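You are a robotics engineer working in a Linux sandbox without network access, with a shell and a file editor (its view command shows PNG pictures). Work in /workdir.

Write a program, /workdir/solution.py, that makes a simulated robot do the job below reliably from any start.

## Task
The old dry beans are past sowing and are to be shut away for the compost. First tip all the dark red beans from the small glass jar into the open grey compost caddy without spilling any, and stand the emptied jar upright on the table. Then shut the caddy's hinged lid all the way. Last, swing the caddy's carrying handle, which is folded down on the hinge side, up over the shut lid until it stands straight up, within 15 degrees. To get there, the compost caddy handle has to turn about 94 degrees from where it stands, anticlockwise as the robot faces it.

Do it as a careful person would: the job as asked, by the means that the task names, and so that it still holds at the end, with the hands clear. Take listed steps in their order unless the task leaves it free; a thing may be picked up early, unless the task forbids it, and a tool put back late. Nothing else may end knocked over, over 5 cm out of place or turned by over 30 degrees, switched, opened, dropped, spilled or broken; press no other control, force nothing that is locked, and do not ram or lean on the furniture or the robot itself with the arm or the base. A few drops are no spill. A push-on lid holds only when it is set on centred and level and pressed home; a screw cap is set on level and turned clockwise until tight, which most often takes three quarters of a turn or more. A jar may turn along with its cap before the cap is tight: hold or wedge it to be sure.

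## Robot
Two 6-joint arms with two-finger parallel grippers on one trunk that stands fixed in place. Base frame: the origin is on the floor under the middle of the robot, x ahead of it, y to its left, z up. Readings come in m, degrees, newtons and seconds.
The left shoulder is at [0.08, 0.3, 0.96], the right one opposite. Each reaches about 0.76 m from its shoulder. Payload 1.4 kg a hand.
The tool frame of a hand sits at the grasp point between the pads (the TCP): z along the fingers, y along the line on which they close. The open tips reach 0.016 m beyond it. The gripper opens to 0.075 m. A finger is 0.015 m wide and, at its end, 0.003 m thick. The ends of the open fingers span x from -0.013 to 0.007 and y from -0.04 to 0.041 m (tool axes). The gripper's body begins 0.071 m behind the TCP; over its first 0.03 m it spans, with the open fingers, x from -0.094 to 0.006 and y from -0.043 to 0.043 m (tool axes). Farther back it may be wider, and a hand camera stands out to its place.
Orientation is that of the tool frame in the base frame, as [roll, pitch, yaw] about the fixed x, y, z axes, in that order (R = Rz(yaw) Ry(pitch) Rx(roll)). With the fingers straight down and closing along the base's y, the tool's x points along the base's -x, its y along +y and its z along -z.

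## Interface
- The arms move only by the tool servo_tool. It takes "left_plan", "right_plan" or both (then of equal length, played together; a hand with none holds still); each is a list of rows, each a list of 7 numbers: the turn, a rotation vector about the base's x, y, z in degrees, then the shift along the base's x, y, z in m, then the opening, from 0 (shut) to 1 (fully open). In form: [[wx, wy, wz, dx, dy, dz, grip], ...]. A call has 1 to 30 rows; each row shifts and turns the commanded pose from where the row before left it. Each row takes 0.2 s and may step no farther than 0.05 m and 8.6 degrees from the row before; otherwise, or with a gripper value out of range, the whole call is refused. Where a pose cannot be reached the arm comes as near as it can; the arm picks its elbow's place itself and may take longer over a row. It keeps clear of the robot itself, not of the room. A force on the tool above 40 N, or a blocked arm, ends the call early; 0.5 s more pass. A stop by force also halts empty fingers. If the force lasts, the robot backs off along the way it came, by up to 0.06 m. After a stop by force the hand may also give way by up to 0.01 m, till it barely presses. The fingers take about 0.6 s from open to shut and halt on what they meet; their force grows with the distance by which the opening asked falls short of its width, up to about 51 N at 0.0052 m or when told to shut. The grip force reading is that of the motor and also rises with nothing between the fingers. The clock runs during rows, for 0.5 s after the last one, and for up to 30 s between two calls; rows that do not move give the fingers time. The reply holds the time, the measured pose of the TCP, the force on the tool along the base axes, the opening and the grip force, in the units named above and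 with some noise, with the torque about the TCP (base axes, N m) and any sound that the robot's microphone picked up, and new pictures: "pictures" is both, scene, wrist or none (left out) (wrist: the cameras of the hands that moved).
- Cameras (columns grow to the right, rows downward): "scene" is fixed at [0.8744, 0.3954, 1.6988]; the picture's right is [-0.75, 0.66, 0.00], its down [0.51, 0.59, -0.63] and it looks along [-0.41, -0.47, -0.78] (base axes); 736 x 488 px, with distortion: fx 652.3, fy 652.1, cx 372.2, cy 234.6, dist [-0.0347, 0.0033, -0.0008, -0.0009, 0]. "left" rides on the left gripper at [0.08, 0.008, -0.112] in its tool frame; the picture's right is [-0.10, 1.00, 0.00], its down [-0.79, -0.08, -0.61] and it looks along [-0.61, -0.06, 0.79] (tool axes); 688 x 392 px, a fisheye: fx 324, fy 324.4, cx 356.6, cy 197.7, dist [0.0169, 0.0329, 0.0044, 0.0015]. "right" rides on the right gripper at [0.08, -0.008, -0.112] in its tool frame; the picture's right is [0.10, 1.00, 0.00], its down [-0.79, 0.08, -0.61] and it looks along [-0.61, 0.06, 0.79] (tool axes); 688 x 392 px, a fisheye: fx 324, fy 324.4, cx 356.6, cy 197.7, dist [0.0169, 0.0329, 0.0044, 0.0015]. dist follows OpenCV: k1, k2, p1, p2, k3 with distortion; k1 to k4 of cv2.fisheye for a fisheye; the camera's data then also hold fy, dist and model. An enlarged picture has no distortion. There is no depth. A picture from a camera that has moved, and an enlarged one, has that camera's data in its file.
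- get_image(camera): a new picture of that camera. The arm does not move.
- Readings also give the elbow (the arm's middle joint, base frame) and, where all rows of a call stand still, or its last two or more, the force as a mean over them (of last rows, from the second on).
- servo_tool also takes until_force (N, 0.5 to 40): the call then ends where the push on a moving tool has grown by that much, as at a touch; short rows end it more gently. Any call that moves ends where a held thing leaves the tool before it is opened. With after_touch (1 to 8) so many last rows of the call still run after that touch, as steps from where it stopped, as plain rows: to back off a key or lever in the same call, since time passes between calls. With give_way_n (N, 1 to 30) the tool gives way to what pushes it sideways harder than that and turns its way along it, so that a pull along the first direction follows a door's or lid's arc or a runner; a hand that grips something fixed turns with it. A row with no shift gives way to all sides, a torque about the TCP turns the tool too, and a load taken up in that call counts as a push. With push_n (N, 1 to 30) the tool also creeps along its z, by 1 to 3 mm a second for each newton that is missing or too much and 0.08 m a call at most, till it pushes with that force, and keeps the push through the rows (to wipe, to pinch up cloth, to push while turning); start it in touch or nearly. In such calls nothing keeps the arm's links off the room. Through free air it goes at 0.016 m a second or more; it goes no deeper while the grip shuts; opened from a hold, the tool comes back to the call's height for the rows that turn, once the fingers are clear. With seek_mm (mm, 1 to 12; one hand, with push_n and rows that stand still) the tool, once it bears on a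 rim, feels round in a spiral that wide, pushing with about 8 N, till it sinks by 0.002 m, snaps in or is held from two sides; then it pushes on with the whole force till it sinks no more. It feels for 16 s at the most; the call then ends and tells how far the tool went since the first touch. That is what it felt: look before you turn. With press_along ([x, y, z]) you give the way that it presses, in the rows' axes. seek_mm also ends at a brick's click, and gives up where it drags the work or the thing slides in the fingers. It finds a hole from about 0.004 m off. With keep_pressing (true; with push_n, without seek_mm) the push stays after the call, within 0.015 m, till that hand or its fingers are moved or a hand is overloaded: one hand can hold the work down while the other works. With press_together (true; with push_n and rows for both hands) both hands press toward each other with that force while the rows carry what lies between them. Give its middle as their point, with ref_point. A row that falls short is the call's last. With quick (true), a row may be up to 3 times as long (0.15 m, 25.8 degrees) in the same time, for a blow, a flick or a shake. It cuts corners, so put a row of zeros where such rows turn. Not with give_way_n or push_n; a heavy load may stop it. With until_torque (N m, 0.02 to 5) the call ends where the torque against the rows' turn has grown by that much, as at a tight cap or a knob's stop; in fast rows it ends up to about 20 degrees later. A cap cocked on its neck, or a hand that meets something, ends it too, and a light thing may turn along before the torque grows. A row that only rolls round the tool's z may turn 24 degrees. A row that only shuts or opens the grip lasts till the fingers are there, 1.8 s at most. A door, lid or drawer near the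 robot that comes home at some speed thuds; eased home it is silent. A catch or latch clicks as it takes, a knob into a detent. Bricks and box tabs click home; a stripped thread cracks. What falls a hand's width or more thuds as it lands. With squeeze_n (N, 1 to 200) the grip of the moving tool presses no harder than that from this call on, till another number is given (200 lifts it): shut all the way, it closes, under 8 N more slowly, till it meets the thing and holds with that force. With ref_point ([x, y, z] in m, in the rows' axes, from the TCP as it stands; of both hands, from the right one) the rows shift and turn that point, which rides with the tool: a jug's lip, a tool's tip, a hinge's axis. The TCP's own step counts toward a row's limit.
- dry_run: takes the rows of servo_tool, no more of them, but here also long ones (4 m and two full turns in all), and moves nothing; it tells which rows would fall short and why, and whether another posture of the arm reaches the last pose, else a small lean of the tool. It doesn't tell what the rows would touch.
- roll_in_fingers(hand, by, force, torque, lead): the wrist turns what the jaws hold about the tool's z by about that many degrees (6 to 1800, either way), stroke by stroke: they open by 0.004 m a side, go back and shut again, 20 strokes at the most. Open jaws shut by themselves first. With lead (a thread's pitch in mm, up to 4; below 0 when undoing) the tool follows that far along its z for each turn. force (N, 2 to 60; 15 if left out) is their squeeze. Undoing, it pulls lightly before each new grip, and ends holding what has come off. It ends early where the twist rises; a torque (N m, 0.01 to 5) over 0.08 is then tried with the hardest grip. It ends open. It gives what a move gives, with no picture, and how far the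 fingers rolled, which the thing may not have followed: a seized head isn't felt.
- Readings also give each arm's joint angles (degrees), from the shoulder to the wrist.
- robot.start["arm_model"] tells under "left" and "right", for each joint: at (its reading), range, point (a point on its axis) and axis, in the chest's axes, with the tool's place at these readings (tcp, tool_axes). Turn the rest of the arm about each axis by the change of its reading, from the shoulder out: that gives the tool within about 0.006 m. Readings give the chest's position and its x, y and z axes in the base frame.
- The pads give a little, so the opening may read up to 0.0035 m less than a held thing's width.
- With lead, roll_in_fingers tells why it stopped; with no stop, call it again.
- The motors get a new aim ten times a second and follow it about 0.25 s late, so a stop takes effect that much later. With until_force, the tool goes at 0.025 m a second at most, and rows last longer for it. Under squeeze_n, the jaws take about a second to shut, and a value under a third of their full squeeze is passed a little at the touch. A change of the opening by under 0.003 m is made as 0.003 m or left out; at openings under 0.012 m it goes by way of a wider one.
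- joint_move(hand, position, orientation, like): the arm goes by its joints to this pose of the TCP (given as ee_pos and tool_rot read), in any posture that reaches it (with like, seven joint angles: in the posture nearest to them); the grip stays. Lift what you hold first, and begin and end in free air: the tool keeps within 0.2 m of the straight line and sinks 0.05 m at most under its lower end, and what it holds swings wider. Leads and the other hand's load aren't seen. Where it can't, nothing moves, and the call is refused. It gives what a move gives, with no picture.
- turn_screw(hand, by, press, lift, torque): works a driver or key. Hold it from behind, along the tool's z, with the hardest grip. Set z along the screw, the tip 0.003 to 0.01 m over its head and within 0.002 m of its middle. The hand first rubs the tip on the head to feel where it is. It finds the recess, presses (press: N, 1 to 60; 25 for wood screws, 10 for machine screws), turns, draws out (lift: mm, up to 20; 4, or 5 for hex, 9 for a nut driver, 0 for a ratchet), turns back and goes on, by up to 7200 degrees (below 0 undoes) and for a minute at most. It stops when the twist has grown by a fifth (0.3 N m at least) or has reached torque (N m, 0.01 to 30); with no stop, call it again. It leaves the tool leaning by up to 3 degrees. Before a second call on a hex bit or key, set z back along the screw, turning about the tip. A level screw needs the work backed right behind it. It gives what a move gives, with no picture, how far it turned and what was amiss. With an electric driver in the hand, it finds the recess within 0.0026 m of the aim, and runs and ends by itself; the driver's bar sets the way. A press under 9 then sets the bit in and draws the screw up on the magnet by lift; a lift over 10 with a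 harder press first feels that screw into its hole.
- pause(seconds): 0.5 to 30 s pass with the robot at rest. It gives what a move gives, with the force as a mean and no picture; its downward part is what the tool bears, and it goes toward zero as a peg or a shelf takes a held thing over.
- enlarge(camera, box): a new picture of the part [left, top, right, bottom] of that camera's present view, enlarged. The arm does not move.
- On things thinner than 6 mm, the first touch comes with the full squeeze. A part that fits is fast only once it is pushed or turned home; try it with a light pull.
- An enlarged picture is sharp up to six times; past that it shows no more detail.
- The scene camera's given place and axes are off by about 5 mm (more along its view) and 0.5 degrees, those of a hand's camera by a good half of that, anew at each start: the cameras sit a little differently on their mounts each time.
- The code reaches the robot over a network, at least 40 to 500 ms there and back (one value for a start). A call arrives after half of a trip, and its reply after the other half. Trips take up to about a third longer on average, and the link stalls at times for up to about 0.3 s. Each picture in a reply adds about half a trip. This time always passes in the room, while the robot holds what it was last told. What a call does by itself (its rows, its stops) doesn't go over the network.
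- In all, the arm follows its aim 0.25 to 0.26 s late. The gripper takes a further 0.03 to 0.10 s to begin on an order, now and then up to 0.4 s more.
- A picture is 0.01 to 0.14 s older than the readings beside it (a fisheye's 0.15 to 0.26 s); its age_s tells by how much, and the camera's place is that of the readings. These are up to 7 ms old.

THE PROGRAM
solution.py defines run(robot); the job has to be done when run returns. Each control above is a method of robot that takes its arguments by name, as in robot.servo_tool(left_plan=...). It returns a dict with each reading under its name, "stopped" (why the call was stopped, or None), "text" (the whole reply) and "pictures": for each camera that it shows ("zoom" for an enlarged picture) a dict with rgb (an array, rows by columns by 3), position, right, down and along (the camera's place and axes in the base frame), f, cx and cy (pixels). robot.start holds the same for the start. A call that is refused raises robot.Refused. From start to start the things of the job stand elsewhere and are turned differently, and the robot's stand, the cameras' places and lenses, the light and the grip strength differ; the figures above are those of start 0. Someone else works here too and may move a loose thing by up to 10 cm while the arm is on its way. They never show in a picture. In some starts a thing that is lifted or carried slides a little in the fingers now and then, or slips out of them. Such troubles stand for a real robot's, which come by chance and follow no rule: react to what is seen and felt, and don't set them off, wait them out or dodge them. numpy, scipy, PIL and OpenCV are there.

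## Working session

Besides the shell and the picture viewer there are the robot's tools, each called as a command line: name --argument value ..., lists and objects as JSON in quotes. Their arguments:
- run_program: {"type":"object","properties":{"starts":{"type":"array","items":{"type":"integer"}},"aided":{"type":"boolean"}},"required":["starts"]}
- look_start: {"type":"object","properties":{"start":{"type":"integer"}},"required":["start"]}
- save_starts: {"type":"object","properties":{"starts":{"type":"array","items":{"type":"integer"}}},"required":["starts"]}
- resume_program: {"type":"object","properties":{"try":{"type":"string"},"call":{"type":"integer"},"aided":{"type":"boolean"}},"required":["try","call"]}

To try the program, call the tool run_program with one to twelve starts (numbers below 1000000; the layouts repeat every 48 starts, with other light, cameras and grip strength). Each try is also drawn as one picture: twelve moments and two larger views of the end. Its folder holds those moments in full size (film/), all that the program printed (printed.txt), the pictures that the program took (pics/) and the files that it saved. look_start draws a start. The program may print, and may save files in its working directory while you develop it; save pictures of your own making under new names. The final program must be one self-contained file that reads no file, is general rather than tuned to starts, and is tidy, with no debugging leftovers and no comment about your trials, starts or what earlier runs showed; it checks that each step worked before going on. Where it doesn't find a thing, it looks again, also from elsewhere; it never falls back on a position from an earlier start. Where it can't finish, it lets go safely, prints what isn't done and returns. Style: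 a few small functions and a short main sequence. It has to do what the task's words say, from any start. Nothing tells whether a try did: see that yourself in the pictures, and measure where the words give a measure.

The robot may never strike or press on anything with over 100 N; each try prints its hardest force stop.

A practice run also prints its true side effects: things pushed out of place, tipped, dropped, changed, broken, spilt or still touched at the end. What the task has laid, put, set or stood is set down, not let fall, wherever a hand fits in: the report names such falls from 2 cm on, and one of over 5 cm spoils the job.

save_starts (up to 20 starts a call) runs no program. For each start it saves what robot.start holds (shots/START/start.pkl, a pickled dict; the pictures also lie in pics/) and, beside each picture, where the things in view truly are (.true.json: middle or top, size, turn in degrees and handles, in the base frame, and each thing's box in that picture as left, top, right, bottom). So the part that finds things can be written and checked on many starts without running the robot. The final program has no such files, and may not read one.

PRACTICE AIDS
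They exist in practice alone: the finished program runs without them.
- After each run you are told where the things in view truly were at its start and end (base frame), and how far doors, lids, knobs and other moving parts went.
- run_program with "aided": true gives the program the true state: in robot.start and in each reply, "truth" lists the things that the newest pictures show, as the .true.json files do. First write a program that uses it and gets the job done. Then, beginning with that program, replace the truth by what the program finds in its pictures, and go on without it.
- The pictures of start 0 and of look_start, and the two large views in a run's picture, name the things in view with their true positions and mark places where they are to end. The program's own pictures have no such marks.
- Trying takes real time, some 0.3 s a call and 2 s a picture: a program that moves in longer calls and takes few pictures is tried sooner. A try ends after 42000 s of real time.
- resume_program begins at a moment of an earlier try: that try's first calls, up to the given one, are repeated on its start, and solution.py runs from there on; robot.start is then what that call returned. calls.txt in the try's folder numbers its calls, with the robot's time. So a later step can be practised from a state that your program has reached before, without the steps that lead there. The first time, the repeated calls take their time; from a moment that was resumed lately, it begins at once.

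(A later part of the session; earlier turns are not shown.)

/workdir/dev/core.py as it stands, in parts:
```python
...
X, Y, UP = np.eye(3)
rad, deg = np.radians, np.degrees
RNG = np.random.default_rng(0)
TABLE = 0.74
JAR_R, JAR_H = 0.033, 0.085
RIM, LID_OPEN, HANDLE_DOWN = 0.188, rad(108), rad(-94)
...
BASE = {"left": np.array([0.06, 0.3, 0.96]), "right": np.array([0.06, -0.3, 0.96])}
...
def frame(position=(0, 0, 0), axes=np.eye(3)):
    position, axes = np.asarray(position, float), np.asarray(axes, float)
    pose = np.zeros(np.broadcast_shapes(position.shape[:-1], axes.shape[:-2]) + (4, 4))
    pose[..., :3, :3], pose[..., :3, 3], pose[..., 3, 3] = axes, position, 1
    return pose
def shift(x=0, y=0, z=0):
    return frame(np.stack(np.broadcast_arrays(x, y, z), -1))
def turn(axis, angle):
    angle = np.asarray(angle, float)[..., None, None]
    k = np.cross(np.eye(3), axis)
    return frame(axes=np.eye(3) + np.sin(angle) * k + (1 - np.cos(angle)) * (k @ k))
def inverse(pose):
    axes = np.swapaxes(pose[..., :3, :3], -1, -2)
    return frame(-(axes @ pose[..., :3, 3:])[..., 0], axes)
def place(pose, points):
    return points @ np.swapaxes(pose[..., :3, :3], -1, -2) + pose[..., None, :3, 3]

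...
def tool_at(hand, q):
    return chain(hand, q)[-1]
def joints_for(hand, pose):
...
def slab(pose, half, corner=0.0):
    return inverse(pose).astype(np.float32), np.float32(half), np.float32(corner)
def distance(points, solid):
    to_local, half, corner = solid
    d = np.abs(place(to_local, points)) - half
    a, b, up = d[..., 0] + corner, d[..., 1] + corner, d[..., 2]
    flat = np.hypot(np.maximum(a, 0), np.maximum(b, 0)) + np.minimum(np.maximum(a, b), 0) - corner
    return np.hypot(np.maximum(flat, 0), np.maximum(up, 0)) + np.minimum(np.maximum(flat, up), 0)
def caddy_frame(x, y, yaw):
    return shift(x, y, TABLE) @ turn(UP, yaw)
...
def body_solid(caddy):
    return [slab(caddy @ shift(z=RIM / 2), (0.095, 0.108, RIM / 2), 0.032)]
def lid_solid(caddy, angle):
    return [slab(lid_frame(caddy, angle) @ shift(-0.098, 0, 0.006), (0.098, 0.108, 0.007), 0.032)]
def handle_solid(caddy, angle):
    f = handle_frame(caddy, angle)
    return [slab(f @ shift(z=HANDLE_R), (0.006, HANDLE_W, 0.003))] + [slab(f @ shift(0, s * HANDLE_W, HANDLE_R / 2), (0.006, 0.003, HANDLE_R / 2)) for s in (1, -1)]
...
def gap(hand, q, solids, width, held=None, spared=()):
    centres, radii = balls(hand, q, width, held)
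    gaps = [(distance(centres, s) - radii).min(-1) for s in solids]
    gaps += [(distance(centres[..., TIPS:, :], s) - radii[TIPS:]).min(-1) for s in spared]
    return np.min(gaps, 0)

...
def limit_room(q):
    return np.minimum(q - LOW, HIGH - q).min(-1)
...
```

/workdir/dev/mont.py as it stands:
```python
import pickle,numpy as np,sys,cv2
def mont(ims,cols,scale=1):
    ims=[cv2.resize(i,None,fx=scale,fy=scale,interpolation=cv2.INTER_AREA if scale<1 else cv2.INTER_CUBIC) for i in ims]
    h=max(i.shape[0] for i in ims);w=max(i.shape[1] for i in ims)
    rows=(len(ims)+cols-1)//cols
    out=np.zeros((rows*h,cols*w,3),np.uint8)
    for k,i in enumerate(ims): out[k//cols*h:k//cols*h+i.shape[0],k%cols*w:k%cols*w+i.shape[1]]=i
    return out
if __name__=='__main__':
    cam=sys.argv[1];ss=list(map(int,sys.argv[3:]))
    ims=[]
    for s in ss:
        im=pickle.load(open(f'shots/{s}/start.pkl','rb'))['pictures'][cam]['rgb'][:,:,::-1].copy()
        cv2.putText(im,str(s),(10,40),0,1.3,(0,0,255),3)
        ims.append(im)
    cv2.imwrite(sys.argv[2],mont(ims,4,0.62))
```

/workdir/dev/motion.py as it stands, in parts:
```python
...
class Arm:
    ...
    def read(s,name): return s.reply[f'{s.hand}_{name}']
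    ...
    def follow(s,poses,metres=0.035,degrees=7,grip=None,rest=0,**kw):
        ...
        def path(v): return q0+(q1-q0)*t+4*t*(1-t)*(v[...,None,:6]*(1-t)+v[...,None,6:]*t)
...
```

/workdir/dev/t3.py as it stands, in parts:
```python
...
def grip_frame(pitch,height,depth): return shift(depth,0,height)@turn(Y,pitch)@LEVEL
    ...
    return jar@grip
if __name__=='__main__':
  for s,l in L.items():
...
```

View /workdir/dev/v.png

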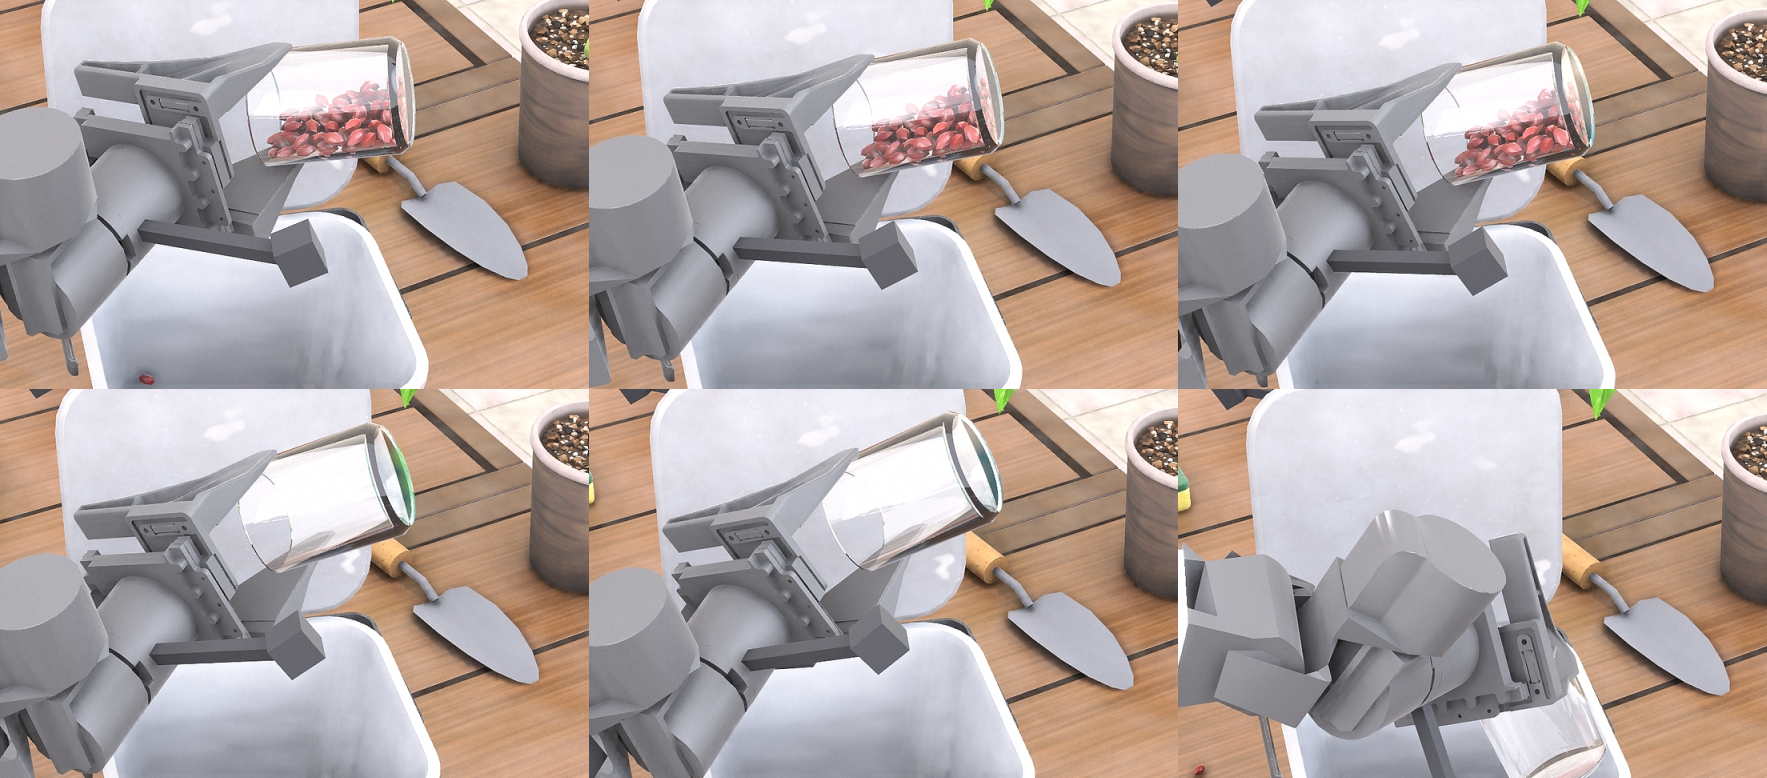

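```bash
cd /workdir/dev; cat tab.py | head -40; python -c "
import pickle,numpy as np
L=pickle.load(open('layouts.pkl','rb'))
l=L[0]; print(l.keys()); print(type(l['things']))
for t in (l['things'].values() if isinstance(l['things'],dict) else l['things']): print(t)
" | cut -c1-260
```

```text
import json,pickle,glob,numpy as np,os
for s in sorted(int(x) for x in os.listdir('shots')):
    T={}
    for c in ['left','right','scene']:
        for t in json.load(open(f'shots/{s}/pics/000_{c}.true.json'))['things']:
            if c=='scene' or t['name'] not in T: T[t['name']]=t
    d=pickle.load(open(f'shots/{s}/start.pkl','rb'))
    j=T.get('jar of bean seeds',{});c=T['compost caddy'];l=T['compost caddy lid'];h=T.get('compost caddy handle',{});tb=T.get('patio table',{})
    p=d['pictures']['scene']
    hd=np.array(l['pivot'][:2])-c['centre'][:2]
    print(s,'jar',j.get('centre'),'cad',c['centre'][:2],c['size'][0],'hingedir %4.0f'%np.degrees(np.arctan2(hd[1],hd[0])),l['now'],h.get('now'),'tab',tb.get('top'),tb.get('yaw'),'cam',p['position'].round(2),p['f'])
dict_keys(['jar', 'caddy', 'q', 'things'])
<class 'dict'>
{'name': 'jar of bean seeds', 'centre': [0.759, -0.207, 0.783], 'size': [0.068, 0.066, 0.085], 'yaw': -17.0, 'tilt': 0, 'foot_top_z': [0.74, 0.825], 'box': [156, 290, 209, 351]}
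{'name': 'compost caddy', 'centre': [0.521, 0.096, 0.834], 'size': [0.216, 0.19, 0.188], 'yaw': -178.0, 'tilt': 0, 'foot_top_z': [0.74, 0.928], 'box': [327, 256, 512, 449]}
{'name': 'patio table', 'top': [0.647, 0.173, 0.74], 'size': [2.08, 0.69], 'yaw': -45.0}
{'name': 'compost caddy lid', 'centre': [0.525, -0.035, 1.019], 'handles': [[0.526, -0.064, 1.115]], 'moves': 'turns', 'axis': [1.0, 0.03, 0.0], 'pivot': [0.524, 0.001, 0.929], 'now': 108.0, 'shut_open': [0.0, 108.0], 'box': [278, 146, 425, 316]}
{'name': 'compost caddy handle', 'centre': [0.524, 0.002, 0.893], 'handles': [[0.525, -0.031, 0.891]], 'moves': 'turns', 'axis': [-1.0, -0.03, 0.0], 'pivot': [0.521, 0.096, 0.9], 'now': -94.0, 'shut_open': [-94.0, 94.0], 'box': [300, 245, 438, 393]}
{'name': 'garden trowel', 'centre': [0.577, 0.428, 0.755], 'size': [0.29, 0.07, 0.03], 'yaw': -37.0, 'tilt': 0, 'foot_top_z': [0.74, 0.77]}
{'name': 'watering can', 'centre': [0.262, 0.601, 0.846], 'size': [0.321, 0.104, 0.211], 'yaw': 135.0, 'tilt': 0, 'foot_top_z': [0.74, 0.951], 'handles': [[0.212, 0.651, 0.942]]}
{'name': 'sponge', 'centre': [0.081, 0.456, 0.756], 'corners': [[0.134, 0.446, 0.743], [0.071, 0.509, 0.743], [0.028, 0.467, 0.743], [0.092, 0.403, 0.769]], 'top_z': 0.772, 'box': [737, 379, 761, 411]}
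{'name': 'leaf stalk', 'centre': [0.579, 0.61, 1.02], 'moves': 'turns', 'axis': [0.71, 0.71, 0.0], 'pivot': [0.719, 0.512, 1.026], 'now': -0.0, 'shut_open': [0.0, 60.0]}
{'name': 'elephant ear plant', 'centre': [0.707, 0.523, 0.898], 'size': [0.116, 0.114, 0.302], 'yaw': -45.0, 'tilt': 0, 'foot_top_z': [0.747, 1.049]}
{'name': 'grey clay pot', 'centre': [0.707, 0.524, 0.812], 'size': [0.131, 0.131, 0.144], 'yaw': -45.0, 'tilt': 0, 'foot_top_z': [0.74, 0.884]}
```

```bash
cd /workdir/dev; cat > v4.py <<'E'
import pickle,numpy as np,cv2
from mont import mont
L=pickle.load(open('layouts.pkl','rb'))
S=230
def px(p): p=np.atleast_2d(p); return np.c_[140-(p[:,1]+.1)*S*.9,235-p[:,0]*S*.9].astype(np.int32)
def rect(c,size,yaw):
    R=np.array([[np.cos(yaw),-np.sin(yaw)],[np.sin(yaw),np.cos(yaw)]])
    return px(np.array(c[:2])+np.array([[1,1],[1,-1],[-1,-1],[-1,1]])*np.array(size[:2])/2@R.T)
ims=[]
for s,l in L.items():
    im=np.full((240,280,3),255,np.uint8)
    T=l['things'] if isinstance(l['things'],dict) else {t['name']:t for t in l['things']}
    t=T.get('patio table')
    if t: cv2.fillPoly(im,[rect(t['top'],t['size'],np.radians(t['yaw']))],(200,225,245))
    for n,t in T.items():
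        if 'size' in t and 'centre' in t and n not in('compost caddy','jar of bean seeds'): cv2.polylines(im,[rect(t['centre'],t['size'],np.radians(t['yaw']))],True,(0,130,0),1)
    c=l['caddy']; cv2.fillPoly(im,[rect(c,(.19,.216),c[2])],(150,150,150))
    cv2.fillPoly(im,[rect(c[:2]+.125*np.array([np.cos(c[2]),np.sin(c[2])]),(.06,.216),c[2])],(255,0,0))
    cv2.circle(im,tuple(px(l['jar'])[0]),7,(0,0,200),-1)
    for y in(.3,-.3):
        cv2.circle(im,tuple(px([.06,y])[0]),4,(0,0,0),-1); cv2.circle(im,tuple(px([.06,y])[0]),int(.55*S*.9),(0,0,0),1)
    cv2.putText(im,str(s),(5,22),0,.7,(0,0,0),2); cv2.rectangle(im,(0,0),(279,239),(0,0,0),1)
    ims.append(im)
cv2.imwrite('v.png',mont(ims,8,.88))
r=[np.hypot(l['jar'][0]-.06,l['jar'][1]+.3) for l in L.values()]
print(np.sort(r).round(2))
E
python v4.py
```

```text
[0.37 0.42 0.44 0.44 0.54 0.55 0.55 0.55 0.55 0.56 0.56 0.58 0.59 0.59
 0.6  0.6  0.61 0.62 0.62 0.63 0.64 0.64 0.64 0.65 0.66 0.66 0.67 0.68
 0.69 0.69 0.71 0.71 0.71 0.71 0.71 0.72 0.72 0.73 0.75 0.75 0.75 0.75
 0.75 0.76 0.76 0.76 0.76 0.76]
```

View /workdir/dev/v.png

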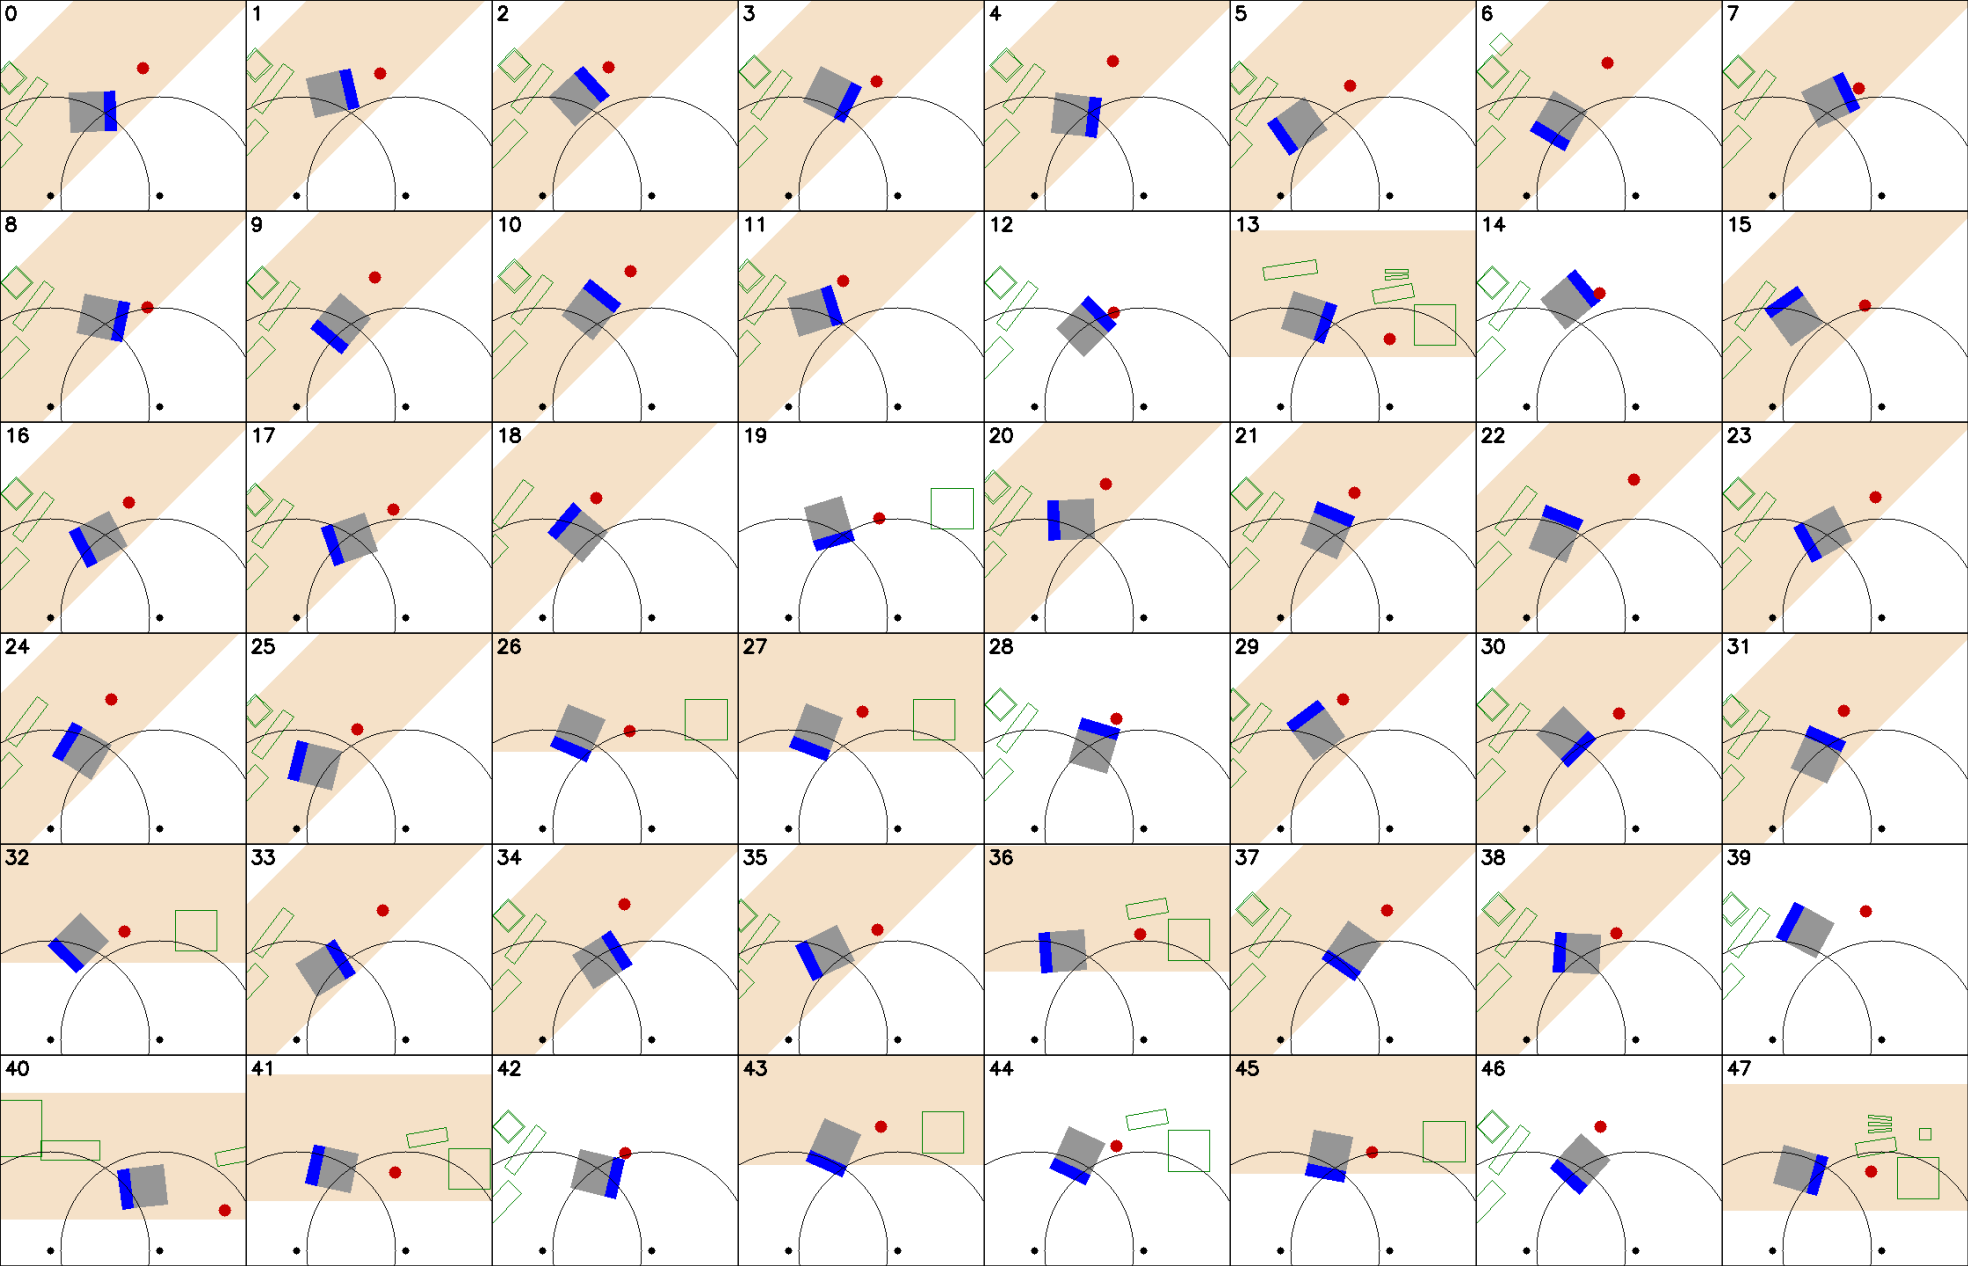

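```bash
cd /workdir/dev; python -c "
import pickle
d=pickle.load(open('../shots/0/start.pkl','rb'))
for j in d['arm_model']['right']['joints'] if 'joints' in d['arm_model']['right'] else d['arm_model']['right'].items(): print(j)
" | cut -c1-200
cat > t7.py <<'E'
from core import *
from t3 import grip_frame,L
import time,sys
np.set_printoptions(precision=3,suppress=True,linewidth=170)
def search(cost, low, high, chains=6, rounds=45, brood=32, seeds=2000):
    low, span = np.array(low, float), np.subtract(high, low); n=len(low)
    rate = lambda u: cost(low + span * u.reshape(-1, n)).reshape(u.shape[:-1])
    pool = RNG.random((chains, seeds//chains, n))
    mean = pool[np.arange(chains), rate(pool).argmin(1)]
    cov = np.eye(n) * np.full((chains, 1, 1), 0.1**2)
    for _ in range(rounds):
        trial = np.clip(mean[:, None] + RNG.normal(size=(chains, brood, n)) @ np.linalg.cholesky(cov).swapaxes(1, 2), 0, 1)
        elite = np.take_along_axis(trial, rate(trial).argsort(1)[:, :brood // 4, None], 1)
        moves = elite - mean[:, None]
        cov = 0.75 * cov + 0.25 * moves.swapaxes(1, 2) @ moves / (brood // 4) + 1e-9 * np.eye(n)
        mean = elite.mean(1)
    costs = rate(mean)
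    return low + span * mean[costs.argmin()], costs.min()
def jar_balls(grip): return np.c_[place(inverse(grip),np.array([[0,0,z] for z in (0.015,0.07)])),[0.036,0.036]]
def lips(hand,c,v,tilt,tmax):
    a1,da,s1,ds,x0,y0,h0,x1,y1,h1=v.T[...,None]
    s=(tmax-tilt)/(tmax-rad(85)); sp=s1+ds*s
    d=c[:3,3]-BASE[hand]
    return frame(c[:3,3])@turn(UP,np.arctan2(d[1],d[0]))@shift(x1+(x0-x1)*s,y1+(y0-y1)*s,RIM+h1+(h0-h1)*s)@turn(UP,a1+da*s-sp)@turn(Y,tilt),sp
def tool(lip,sp,grip): return lip@shift(-JAR_R,0,-JAR_H)@turn(UP,sp)@grip
def margin(c,lip,sp,tilt):
    run=np.interp(np.abs(sp),rad([55,70,80,90,100]),[0,.015,.03,.065,.1])[...,None]
    side=np.array([-1,1,-1,1,0.]); speed=np.array([0,0,.5,.5,.6]); far=np.array([0,0,0,0,1.])
    a,l=lip[...,None,:3,2],lip[...,None,:3,1]
    p=lip[...,None,:3,3]+.018*side[:,None]*l+(run*far)[...,None]*a
    v=speed[:,None]*a+.1*side[:,None]*l
    h=np.maximum(p[...,2]-TABLE-RIM,0); t=(v[...,2]+np.sqrt(v[...,2]**2+2*9.8*h))/9.8
    e=p+v*t[...,None]; e[...,2]=TABLE
    return -distance(e.reshape(len(e),-1,3),slab(c,(.086,.099,1),.025)).max(-1)
def go(hand,c,grip,tmax,show=False):
    W=body_solid(c)+lid_solid(c,LID_OPEN)+handle_solid(c,HANDLE_DOWN)[:1]
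    held=jar_balls(grip); tilt=np.linspace(rad(85),tmax,4)
    def parts(v):
        lip,sp=lips(hand,c,v,tilt,tmax); q,sl=joints_for(hand,tool(lip,sp,grip))
        return limit_room(q).min(-1),sl.min(-1),gap(hand,q,W,.066,held).min(-1),margin(c,lip,sp,tilt),q
    def cost(v):
        room,sl,g,m,_=parts(v)
        return np.maximum(rad(1)-room,0)*300+np.maximum(.003-sl,0)*1000+np.exp(np.minimum(-(g-.02)/.01,2))+np.maximum(-g,0)*300+np.exp(np.minimum(-(m-.035)/.01,2))+np.maximum(.015-m,0)*300+.1*(v[:,1]**2+v[:,3]**2)+(np.abs(v[:,2])/rad(80))**4*.5
    R=[search(cost,[-1.5,-.8,lo,-.5,-.07,-.07,.02,-.07,-.07,.02],[1.5,.8,hi,.5,.07,.07,.22,.07,.07,.22],chains=4) for lo,hi in ((rad(10),rad(95)),(rad(-95),rad(-10)))]
    v,k=min(R,key=lambda b:b[1]); room,sl,g,m,q=parts(v[None])
    return '%5.1f s%4.0f h%3.0f g%3.0f m%3.0f'%(k,deg(v[2]),v[9]*1000,g[0]*1000,m[0]*1000)
if __name__=='__main__':
  for s in range(int(sys.argv[1]),48,2):
    c=caddy_frame(*L[s]['caddy']); t=time.time()
    print('%2d'%s,*[go(h,c,grip_frame(rad(p),z,-.003),rad(t_))+' |' for h,p,z,t_ in [('right',22,.068,121),('right',30,.058,121),('right',22,.068,126)]],'%.0fs'%(time.time()-t),flush=True)
E
export OMP_NUM_THREADS=1 OPENBLAS_NUM_THREADS=1; python t7.py 0 > a.txt & python t7.py 1 > b.txt; wait; sort -n a.txt b.txt
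```

```text
('at', [0.34, 26.82, 0.0, 93.26, 59.72, 89.62, -0.21])
('range', [[-148.0, 173.0], [-88.0, 118.0], [0.0, 0.0], [2.0, 175.0], [-88.0, 88.0], [2.0, 178.0], [-118.0, 118.0]])
('point', [[0.06, -0.3, -0.0409], [0.08, -0.2999, 0.0], [0.08, -0.2999, 0.0], [0.1991, -0.2991, 0.2356], [0.4412, -0.2977, 0.1647], [0.4809, -0.2975, 0.0909], [0.4416, -0.2975, 0.0554]])
('axis', [[0.0, 0.0, 1.0], [-0.006, 1.0, 0.0], [0.0, 0.0, 0.0], [-0.006, 1.0, 0.0], [-0.006, 1.0, 0.0], [-1.0, -0.006, -0.0035], [0.0035, 0.0066, -1.0]])
('slides', [False, False, False, False, False, False, False])
('tcp', [0.398, -0.297, -0.0757])
('tool_axes', [[-1.0, -0.0096, -0.0035], [-0.0096, 0.9999, 0.0066], [0.0035, 0.0066, -1.0]])
 0   0.4 s -28 h 64 g 37 m 49 |   0.4 s -25 h 71 g 39 m 49 |   0.5 s -20 h 67 g 36 m 49 | 2s
 1   1.2 s  82 h112 g 42 m 41 |   1.1 s  80 h109 g 41 m 43 |   1.3 s  83 h118 g 42 m 40 | 2s
 2   0.6 s  52 h150 g 41 m 45 |   0.9 s  78 h118 g 48 m 45 |   1.0 s  81 h126 g 47 m 46 | 2s
 3   1.4 s  81 h107 g 33 m 39 |   1.7 s  78 h105 g 27 m 38 |   1.5 s  82 h110 g 32 m 40 | 2s
 4   0.4 s -28 h 76 g 47 m 48 |   0.3 s -21 h 72 g 43 m 50 |   0.4 s -21 h 72 g 40 m 50 | 2s
 5   0.5 s -48 h126 g 42 m 47 |   0.5 s -40 h138 g 45 m 45 |   0.5 s -42 h148 g 41 m 46 | 2s
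 6   0.6 s -28 h162 g 37 m 45 |   1.0 s  27 h 71 g 31 m 39 |   1.1 s  29 h 70 g 26 m 42 | 2s
 7   0.5 s  39 h167 g 42 m 45 |   0.9 s  77 h111 g 45 m 45 |   0.6 s  36 h179 g 39 m 45 | 2s
 8   0.4 s -23 h 63 g 39 m 50 |   0.4 s -21 h 70 g 42 m 50 |   0.4 s -21 h 69 g 39 m 49 | 2s
 9   1.1 s -81 h114 g 45 m 43 |   1.0 s -77 h116 g 50 m 43 |   1.0 s -81 h126 g 49 m 43 | 2s
10   0.5 s  45 h130 g 43 m 46 |   0.5 s  46 h132 g 44 m 46 |   0.5 s  42 h143 g 40 m 47 | 2s
11   1.2 s  81 h110 g 41 m 40 |   1.1 s  79 h108 g 40 m 42 |   1.3 s  84 h120 g 42 m 40 | 2s
12   0.5 s  38 h134 g 41 m 46 |   0.6 s  34 h152 g 42 m 43 |   0.5 s  40 h184 g 42 m 45 | 2s
13   1.5 s  81 h101 g 31 m 39 |   1.9 s  78 h103 g 24 m 38 |   1.5 s  82 h110 g 30 m 40 | 2s
14   0.6 s  54 h136 g 38 m 45 |   0.9 s  78 h112 g 44 m 46 |   1.0 s  83 h125 g 44 m 46 | 2s
15   0.2 s  43 h 95 g 56 m 54 |   0.4 s  46 h 91 g 45 m 50 |   0.5 s  41 h 92 g 49 m 45 | 2s
16   0.5 s -39 h137 g 42 m 46 |   0.6 s -35 h153 g 42 m 44 |   0.5 s -43 h174 g 41 m 45 | 2s
17   0.5 s -42 h133 g 43 m 46 |   0.5 s -41 h137 g 46 m 45 |   0.5 s -42 h150 g 43 m 46 | 2s
18   0.2 s -26 h 92 g 69 m 54 |   0.2 s -26 h 92 g 62 m 54 |   0.2 s -26 h 95 g 62 m 54 | 2s
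19   1.2 s  46 h123 g 29 m 39 |   1.9 s  52 h124 g 23 m 35 |   1.5 s  47 h 92 g 26 m 37 | 2s
20   0.5 s -47 h100 g 41 m 46 |   0.6 s -44 h100 g 41 m 45 |   0.6 s -44 h120 g 40 m 44 | 2s
21   0.5 s -46 h 87 g 46 m 47 |   0.5 s  50 h109 g 43 m 47 |   0.5 s -46 h 92 g 44 m 47 | 2s
22   0.5 s  47 h127 g 43 m 47 |   0.5 s  44 h110 g 41 m 46 |   0.5 s  50 h142 g 42 m 46 | 2s
23   0.5 s -38 h147 g 42 m 45 |   0.6 s -36 h176 g 44 m 43 |   0.5 s -34 h179 g 39 m 45 | 2s
24   0.2 s -26 h 94 g 70 m 54 |   0.2 s -24 h 92 g 64 m 54 |   0.2 s -23 h 90 g 62 m 54 | 2s
25   0.2 s -24 h 87 g 65 m 55 |   0.2 s -22 h 88 g 60 m 53 |   0.2 s -22 h 90 g 61 m 53 | 2s
26   1.3 s -81 h108 g 39 m 40 |   1.1 s -79 h110 g 44 m 41 |   1.3 s -84 h119 g 41 m 40 | 2s
27   1.3 s -81 h108 g 40 m 40 |   1.1 s -78 h107 g 41 m 41 |   1.4 s -84 h114 g 38 m 40 | 2s
28   0.4 s -37 h 85 g 51 m 48 |   0.4 s -36 h 88 g 50 m 47 |   0.4 s -46 h100 g 53 m 48 | 2s
29   0.2 s  44 h100 g 60 m 54 |   0.3 s  48 h115 g 67 m 53 |   0.3 s -41 h 94 g 50 m 54 | 2s
30   1.4 s -51 h151 g 23 m 41 |   8.0 s  77 h219 g  8 m 21 |   4.1 s -52 h114 g  8 m 39 | 2s
31   0.5 s  46 h130 g 43 m 46 |   0.5 s  50 h123 g 47 m 45 |   0.5 s -43 h 90 g 45 m 47 | 2s
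32   1.1 s -81 h118 g 47 m 43 |   1.0 s -78 h110 g 44 m 43 |   1.1 s -83 h124 g 46 m 43 | 2s
33   0.7 s  31 h167 g 36 m 43 |   0.8 s  31 h178 g 38 m 40 |   0.9 s -25 h 65 g 28 m 43 | 2s
34   0.5 s  37 h168 g 42 m 45 |   0.5 s  26 h179 g 46 m 43 |   0.5 s  37 h184 g 41 m 45 | 2s
35   0.5 s -40 h132 g 42 m 46 |   0.6 s -36 h142 g 41 m 43 |   0.5 s -42 h154 g 39 m 46 | 2s
36   0.5 s -40 h 94 g 41 m 46 |   0.5 s -51 h 98 g 40 m 47 |   0.6 s -40 h115 g 40 m 44 | 2s
37   0.4 s  24 h 67 g 41 m 49 |   0.4 s  19 h 70 g 41 m 48 |   0.4 s  19 h 69 g 41 m 48 | 2s
38   0.4 s  41 h 81 g 45 m 48 |   0.5 s -44 h 99 g 40 m 46 |   0.5 s  51 h 99 g 47 m 47 | 2s
39   1.0 s -55 h 87 g 38 m 39 |   1.0 s -82 h119 g 51 m 45 |   1.1 s -83 h124 g 49 m 44 | 2s
40   0.5 s -40 h134 g 43 m 46 |   0.5 s -36 h148 g 44 m 44 |   0.5 s -39 h156 g 41 m 45 | 2s
41   0.3 s -26 h 78 g 50 m 51 |   0.3 s -27 h 83 g 46 m 50 |   0.3 s -32 h 83 g 45 m 50 | 2s
42   0.3 s -21 h 71 g 47 m 49 |   0.3 s -20 h 76 g 51 m 50 |   0.3 s -21 h 76 g 48 m 50 | 2s
43   1.3 s -81 h109 g 41 m 40 |   1.2 s -79 h107 g 41 m 41 |   1.4 s -83 h116 g 40 m 39 | 2s
44   1.3 s  48 h 91 g 32 m 36 |   0.9 s  31 h 66 g 28 m 43 |   1.2 s  29 h 65 g 29 m 37 | 2s
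45   0.7 s  49 h 93 g 38 m 43 |   0.5 s  31 h 71 g 35 m 49 |   0.7 s  43 h 89 g 36 m 43 | 2s
46   0.6 s -23 h166 g 39 m 44 |   0.9 s  27 h 98 g 33 m 40 |   0.6 s -26 h191 g 38 m 43 | 2s
47   0.7 s -37 h 88 g 32 m 44 |   1.3 s -57 h 96 g 28 m 39 |   0.8 s -50 h112 g 35 m 43 | 2s
```

```bash
cd /workdir; cat > solution.py <<'E'
import sys; sys.path.insert(0,'/workdir/dev')
import pickle,kin
from motion import *
def run(robot):
    A=Arm(robot,'right'); out=[]
    q0=rad([-20,10,60,40,0,0]); p=tool_at('right',q0)
    A.reply=robot.joint_move(hand='right',position=p[:3,3].tolist(),orientation=Rotation.from_matrix(p[:3,:3]).as_euler('xyz',degrees=True).tolist()); A.aim=p
    out.append((q0,joints_for('right',A.pose)[0]))
    q=q0.copy(); rng=np.random.default_rng(1)
    for k in range(36):
        if k%6==0: q=rad([-20,rng.uniform(0,65),0,0,rng.uniform(-30,30),rng.uniform(-90,90)]); q[2]=rad(85)-q[1]+rad(rng.uniform(0,8)); q[3]=rad(rng.uniform(10,30))
        else: q=q+rad(rng.choice([-1,1],6)*rng.uniform(.2,2.5,6))
        A.follow([tool_at('right',q)],rest=k%2*2); out.append((q.copy(),joints_for('right',A.pose)[0]))
    pickle.dump(out,open('out.pkl','wb'))
    q=rad([-20,30,60,30,0,110]); A.follow([tool_at('right',q)])
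    for r in (117,118,119,120,122,125):
        q[5]=rad(r); ok=A.follow([tool_at('right',q)],rest=2); print(r,ok,deg(joints_for('right',A.pose)[0]).round(1))
    q=rad([-20,70,30,10,0,0]); p=tool_at('right',q)
    A.reply=robot.joint_move(hand='right',position=p[:3,3].tolist(),orientation=Rotation.from_matrix(p[:3,:3]).as_euler('xyz',degrees=True).tolist()); A.aim=p
    for k in range(5):
        ok=A.follow([shift(.003*np.cos(q[0]),.003*np.sin(q[0]))@A.aim],rest=2); print(k,ok,joints_for('right',A.aim)[1].round(4),A.read('joint angles'))
E
```

```text
(no output)
```

run_program --starts '[0,8,15]' --aided true

```text
start 0: the program ran to its end; ended at 82 s after 50 calls; force stops 0; side effects: none; picture: runs/016_start0/film.png
truly, at the start (base frame, m): jar of bean seeds middle [0.759, -0.207, 0.783], turned -17.0 degrees; compost caddy middle [0.521, 0.096, 0.834], turned -178.0 degrees; patio table top [0.647, 0.173, 0.74], turned -45.0 degrees; compost caddy lid middle [0.525, -0.035, 1.019], turned to 108.0 degrees (shut 0.0, open 108.0); compost caddy handle middle [0.524, 0.002, 0.893], turned to -94.0 degrees (shut -94.0, open 94.0); garden trowel middle [0.577, 0.428, 0.755], turned -37.0 degrees; watering can middle [0.262, 0.601, 0.846], turned 135.0 degrees; sponge middle [0.081, 0.456, 0.756]; leaf stalk middle [0.579, 0.61, 1.02], turned to -0.0 degrees (shut 0.0, open 60.0); elephant ear plant middle [0.707, 0.523, 0.898], turned -45.0 degrees; grey clay pot middle [0.707, 0.524, 0.812], turned -45.0 degrees
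truly, at the end (base frame, m): jar of bean seeds middle [0.759, -0.207, 0.783], turned -17.0 degrees; compost caddy middle [0.521, 0.096, 0.834], turned -178.0 degrees; patio table top [0.647, 0.173, 0.74], turned -45.0 degrees; compost caddy lid middle [0.525, -0.035, 1.019], turned to 108.0 degrees (shut 0.0, open 108.0); compost caddy handle middle [0.524, 0.002, 0.893], turned to -94.0 degrees (shut -94.0, open 94.0); garden trowel middle [0.577, 0.428, 0.755], turned -37.0 degrees; green mixing tub middle [0.926, -0.346, 0.776], turned -45.0 degrees; watering can middle [0.262, 0.601, 0.846], turned 135.0 degrees; sponge middle [0.081, 0.456, 0.756]; leaf stalk middle [0.579, 0.61, 1.02], turned to -0.0 degrees (shut 0.0, open 60.0); elephant ear plant middle [0.707, 0.523, 0.898], turned -45.0 degrees; grey clay pot middle [0.707, 0.524, 0.812], turned -45.0 degrees
truly, parts that move: compost caddy lid turns from 0 (shut) to 108 (open) degrees: 108 at the start, 108 to 108 on the way, 108 at the end; compost caddy handle turns from -94 (shut) to 94 (open) degrees: -94 at the start, -94 to -94 on the way, -94 at the end; leaf stalk turns from 0 (shut) to 60 (open) degrees: -0 at the start, -0 to -0 on the way, -0 at the end
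117 True [-19.8  30.2  60.9  29.8  -0.3 116.7]
118 True [-19.8  30.1  61.   29.8  -0.3 117.3]
119 True [-20.1  30.2  60.8  29.8   0.3 117.4]
120 True [-20.1  30.2  60.7  29.9   0.3 117.4]
122 True [-20.2  30.1  60.8  29.7   0.3 117.4]
   ! ['right hand out of reach, approached as far as the arm can: row 1 (row 1: joint 6 at its end (1 is at the shoulder); short by 0.001 m and 3.0 degrees)']
stopped None
125 False [-20.4  30.2  60.4  29.7   0.5 117.4]
0 True 0.0022 [-20.2, 72.1, 0.0, 24.6, 12.6, 89.9, 0.1]
1 True -0.0007 [-20.2, 75.4, 0.0, 17.9, 15.8, 89.9, 0.1]
   ! ['right hand out of reach, approached as far as the arm can: row 1 (row 1: the arm is stretched; short by 0.003 m and 0.0 degrees)']
stopped None
2 False 0.0003 [-20.2, 75.4, 0.0, 17.9, 15.8, 89.9, 0.1]
   ! ['right hand out of reach, approached as far as the arm can: row 1 (row 1: the arm is stretched; short by 0.003 m and 0.0 degrees)']
stopped None
3 False 0.0001 [-20.2, 76.7, 0.0, 15.3, 17.0, 89.9, 0.1]
4 True -0.0029 [-20.2, 76.7, 0.0, 15.4, 17.0, 89.9, 0.1]

start 8: the program ran to its end; ended at 70 s after 50 calls; force stops 0; side effects: none; picture: runs/016_start8/film.png
truly, at the start (base frame, m): jar of bean seeds middle [0.604, -0.233, 0.783], turned -80.0 degrees; compost caddy middle [0.554, 0.038, 0.834], turned 169.0 degrees; patio table top [0.682, 0.138, 0.74], turned -45.0 degrees; compost caddy lid middle [0.528, -0.09, 1.019], turned to 108.0 degrees (shut 0.0, open 108.0); compost caddy handle middle [0.535, -0.054, 0.893], turned to -94.0 degrees (shut -94.0, open 94.0); garden trowel middle [0.612, 0.393, 0.755], turned -37.0 degrees; watering can middle [0.297, 0.566, 0.846], turned 135.0 degrees; sponge middle [0.117, 0.421, 0.756]; leaf stalk middle [0.615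, 0.575, 1.02], turned to -0.0 degrees (shut 0.0, open 60.0); elephant ear plant middle [0.743, 0.488, 0.898], turned -45.0 degrees; grey clay pot middle [0.742, 0.488, 0.812], turned -45.0 degrees
truly, at the end (base frame, m): jar of bean seeds middle [0.604, -0.233, 0.783], turned -80.0 degrees; compost caddy middle [0.554, 0.038, 0.834], turned 169.0 degrees; patio table top [0.682, 0.138, 0.74], turned -45.0 degrees; compost caddy lid middle [0.528, -0.09, 1.019], turned to 108.0 degrees (shut 0.0, open 108.0); compost caddy handle middle [0.535, -0.054, 0.893], turned to -94.0 degrees (shut -94.0, open 94.0); garden trowel middle [0.612, 0.393, 0.755], turned -37.0 degrees; watering can middle [0.297, 0.566, 0.846], turned 135.0 degrees; green mixing tub middle [0.962, -0.382, 0.776], turned -45.0 degrees; sponge middle [0.117, 0.421, 0.756]; leaf stalk middle [0.615, 0.575, 1.02], turned to -0.0 degrees (shut 0.0, open 60.0); elephant ear plant middle [0.743, 0.488, 0.898], turned -45.0 degrees; grey clay pot middle [0.742, 0.488, 0.812], turned -45.0 degrees
truly, parts that move: compost caddy lid turns from 0 (shut) to 108 (open) degrees: 108 at the start, 108 to 108 on the way, 108 at the end; compost caddy handle turns from -94 (shut) to 94 (open) degrees: -94 at the start, -94 to -94 on the way, -94 at the end; leaf stalk turns from 0 (shut) to 60 (open) degrees: -0 at the start, -0 to -0 on the way, -0 at the end
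   ! ['right hand out of reach, approached as far as the arm can: row 9 (row 9: the arm is stretched; short by 0.006 m and 7.0 degrees)']
stopped None
117 True [-20.1  30.5  60.2  30.   -0.4 117.1]
118 True [-20.2  30.5  60.1  30.2   0.3 117.4]
119 True [-20.2  30.5  60.1  30.3   0.3 117.4]
120 True [-20.4  30.5  60.2  30.2   0.6 117.4]
   ! ['right hand out of reach, approached as far as the arm can: row 1 (row 1: joint 6 at its end (1 is at the shoulder); short by 0.001 m and 3.0 degrees)']
stopped None
122 False [-20.4  30.5  60.2  30.2   0.6 117.4]
   ! ['right hand out of reach, approached as far as the arm can: row 1 (row 1: joint 6 at its end (1 is at the shoulder); short by 0.005 m and 4.0 degrees)']
stopped None
125 False [-20.5  30.5  60.1  30.2   0.7 117.4]
0 True 0.0022 [-20.2, 71.4, 0.0, 26.0, 12.2, 89.8, 0.4]
1 True -0.0007 [-20.1, 75.4, 0.0, 18.0, 15.8, 89.8, 0.4]
   ! ['right hand out of reach, approached as far as the arm can: row 1 (row 1: the arm is stretched; short by 0.003 m and 0.0 degrees)']
stopped None
2 False 0.0003 [-20.1, 75.4, 0.0, 18.0, 15.8, 89.8, 0.4]
3 True -0.0027 [-20.1, 75.4, 0.0, 17.9, 15.8, 89.8, 0.4]
4 True -0.0056 [-20.1, 76.1, 0.0, 16.6, 16.1, 89.8, 0.4]

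start 15: the program ran to its end; ended at 69 s after 50 calls; force stops 0; side effects: none; picture: runs/016_start15/film.png
truly, at the start (base frame, m): jar of bean seeds middle [0.617, -0.208, 0.783], turned -80.0 degrees; compost caddy middle [0.533, 0.165, 0.834], turned -55.0 degrees; patio table top [0.682, 0.138, 0.74], turned -45.0 degrees; compost caddy lid middle [0.64, 0.239, 1.019], turned to 108.0 degrees (shut 0.0, open 108.0); compost caddy handle middle [0.61, 0.218, 0.893], turned to -94.0 degrees (shut -94.0, open 94.0); sponge middle [0.117, 0.421, 0.756]; watering can middle [0.297, 0.566, 0.846], turned 135.0 degrees; garden trowel middle [0.612, 0.393, 0.755], turned -37.0 degrees; leaf stalk middle [0.615, 0.575, 1.02], turned to -0.0 degrees (shut 0.0, open 60.0)
truly, at the end (base frame, m): jar of bean seeds middle [0.617, -0.208, 0.783], turned -80.0 degrees; compost caddy middle [0.533, 0.165, 0.834], turned -55.0 degrees; patio table top [0.682, 0.138, 0.74], turned -45.0 degrees; compost caddy lid middle [0.64, 0.239, 1.019], turned to 108.0 degrees (shut 0.0, open 108.0); compost caddy handle middle [0.61, 0.218, 0.893], turned to -94.0 degrees (shut -94.0, open 94.0); sponge middle [0.117, 0.421, 0.756]; watering can middle [0.297, 0.566, 0.846], turned 135.0 degrees; garden trowel middle [0.612, 0.393, 0.755], turned -37.0 degrees; green mixing tub middle [0.962, -0.382, 0.776], turned -45.0 degrees; leaf stalk middle [0.615, 0.575, 1.02], turned to -0.0 degrees (shut 0.0, open 60.0)
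truly, parts that move: compost caddy lid turns from 0 (shut) to 108 (open) degrees: 108 at the start, 108 to 108 on the way, 108 at the end; compost caddy handle turns from -94 (shut) to 94 (open) degrees: -94 at the start, -94 to -94 on the way, -94 at the end; leaf stalk turns from 0 (shut) to 60 (open) degrees: -0 at the start, -0 to -0 on the way, -0 at the end
117 True [-20.   30.   61.2  29.6  -0.3 116.5]
118 True [-19.9  30.   61.2  29.4  -0.1 117.6]
119 True [-20.1  30.   60.4  29.8  -0.1 117.5]
120 True [-20.1  30.   60.3  29.8  -0.1 117.5]
122 True [-20.2  30.   60.   30.   -0.1 117.5]
   ! ['right hand out of reach, approached as far as the arm can: row 1 (row 1: joint 6 at its end (1 is at the shoulder); short by 0.002 m and 3.0 degrees)']
stopped None
125 False [-20.6  30.   59.4  30.3   0.8 117.5]
0 True 0.0022 [-20.3, 70.5, 0.0, 28.0, 10.8, 89.6, 0.4]
1 True -0.0007 [-20.2, 73.7, 0.0, 21.5, 13.9, 89.6, 0.4]
2 True -0.0036 [-20.2, 76.0, 0.0, 17.1, 15.9, 89.6, 0.4]
   ! ['right hand out of reach, approached as far as the arm can: row 1 (row 1: the arm is stretched; short by 0.006 m and 0.0 degrees)']
stopped None
3 False 0.0001 [-20.2, 76.0, 0.0, 17.1, 15.9, 89.6, 0.4]
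4 True -0.0028 [-20.2, 76.3, 0.0, 16.6, 16.4, 89.6, 0.4]
```

```bash
cd /workdir; python -c "
import pickle,numpy as np
np.set_printoptions(precision=2,suppress=True,linewidth=170)
for s in (0,8,15):
    o=np.degrees(np.array(pickle.load(open(f'runs/016_start{s}/out.pkl','rb'))))
    c,m=o[:,0],o[:,1]; e=c-m; dm=np.diff(m,axis=0); e=e[1:]
    print(s,'first',(c-m)[0])
    for j in range(6):
        up=e[dm[:,j]>.15,j]; dn=e[dm[:,j]<-.15,j]
        print('  j',j,'up %.2f+-%.2f'%(up.mean(),up.std()),'down %.2f+-%.2f'%(dn.mean(),dn.std()))
    if s==0:
        for k in range(18): print(c[k+1,1:3],np.diff(c,axis=0)[k,1:3],dm[k,1:3],e[k,1:3])
"
```

```text
0 first [-0.22  1.16  0.29  1.45  0.56  0.26]
  j 0 up 0.23+-0.16 down -0.22+-0.14
  j 1 up 0.94+-0.67 down -0.09+-0.52
  j 2 up -0.88+-0.87 down -1.35+-1.33
  j 3 up 0.67+-0.73 down 0.33+-0.69
  j 4 up 0.18+-0.15 down -0.27+-0.19
  j 5 up 0.34+-0.13 down -0.10+-0.17
[33.27 59.32] [23.27 -0.68] [23.82  0.22] [ 0.62 -0.61]
[33.01 57.39] [-0.26 -1.93] [ 0.2 -3. ] [0.15 0.46]
[32.34 56.58] [-0.67 -0.8 ] [ 0.07 -1.13] [-0.59  0.78]
[33.17 57.15] [0.84 0.57] [0.26 0.15] [-0.01  1.2 ]
[33.46 55.74] [ 0.29 -1.42] [ 0.23 -0.55] [0.05 0.33]
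[34.84 54.36] [ 1.37 -1.38] [ 0.89 -0.97] [ 0.54 -0.07]
[44.41 47.01] [ 9.58 -7.36] [ 9.12 -5.81] [ 0.99 -1.61]
[43.13 46.17] [-1.29 -0.83] [-0.02 -1.12] [-0.27 -1.32]
[45.18 48.59] [2.05 2.42] [0.95 0.94] [0.83 0.15]
[42.87 50.69] [-2.31  2.1 ] [-0.57  2.59] [-0.92 -0.34]
[44.96 51.27] [2.1  0.58] [ 0.74 -0.09] [0.44 0.33]
[43.8  51.72] [-1.17  0.44] [ 0.02 -0.01] [-0.75  0.79]
[42.5  47.56] [-1.29 -4.16] [-2.53 -1.09] [ 0.48 -2.28]
[41.74 48.35] [-0.76  0.79] [-0.32  0.56] [ 0.04 -2.05]
[43.47 49.6 ] [1.73 1.25] [0.25 0.4 ] [ 1.52 -1.2 ]
[42.8  48.74] [-0.67 -0.85] [-0.   -0.87] [ 0.85 -1.18]
[44.38 51.05] [1.57 2.31] [1.41 1.52] [ 1.02 -0.39]
[42.37 51.93] [-2.01  0.88] [-0.13 -0.05] [-0.86  0.54]
8 first [ 0.03  1.15  0.66  1.7  -0.1   0.18]
  j 0 up 0.17+-0.06 down -0.17+-0.08
  j 1 up 0.94+-0.44 down -0.63+-0.36
  j 2 up -0.50+-0.49 down -0.58+-0.50
  j 3 up 0.52+-0.41 down -0.07+-0.44
  j 4 up 0.29+-0.11 down -0.28+-0.14
  j 5 up 0.35+-0.11 down -0.10+-0.13
15 first [-0.13  1.06  0.57  1.07  0.36  0.2 ]
  j 0 up 0.12+-0.15 down -0.16+-0.24
  j 1 up 0.99+-0.66 down -0.31+-0.54
  j 2 up -1.19+-1.05 down -1.21+-1.52
  j 3 up 0.75+-0.67 down 0.19+-0.72
  j 4 up 0.25+-0.21 down -0.19+-0.29
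  j 5 up 0.40+-0.14 down -0.15+-0.18
```

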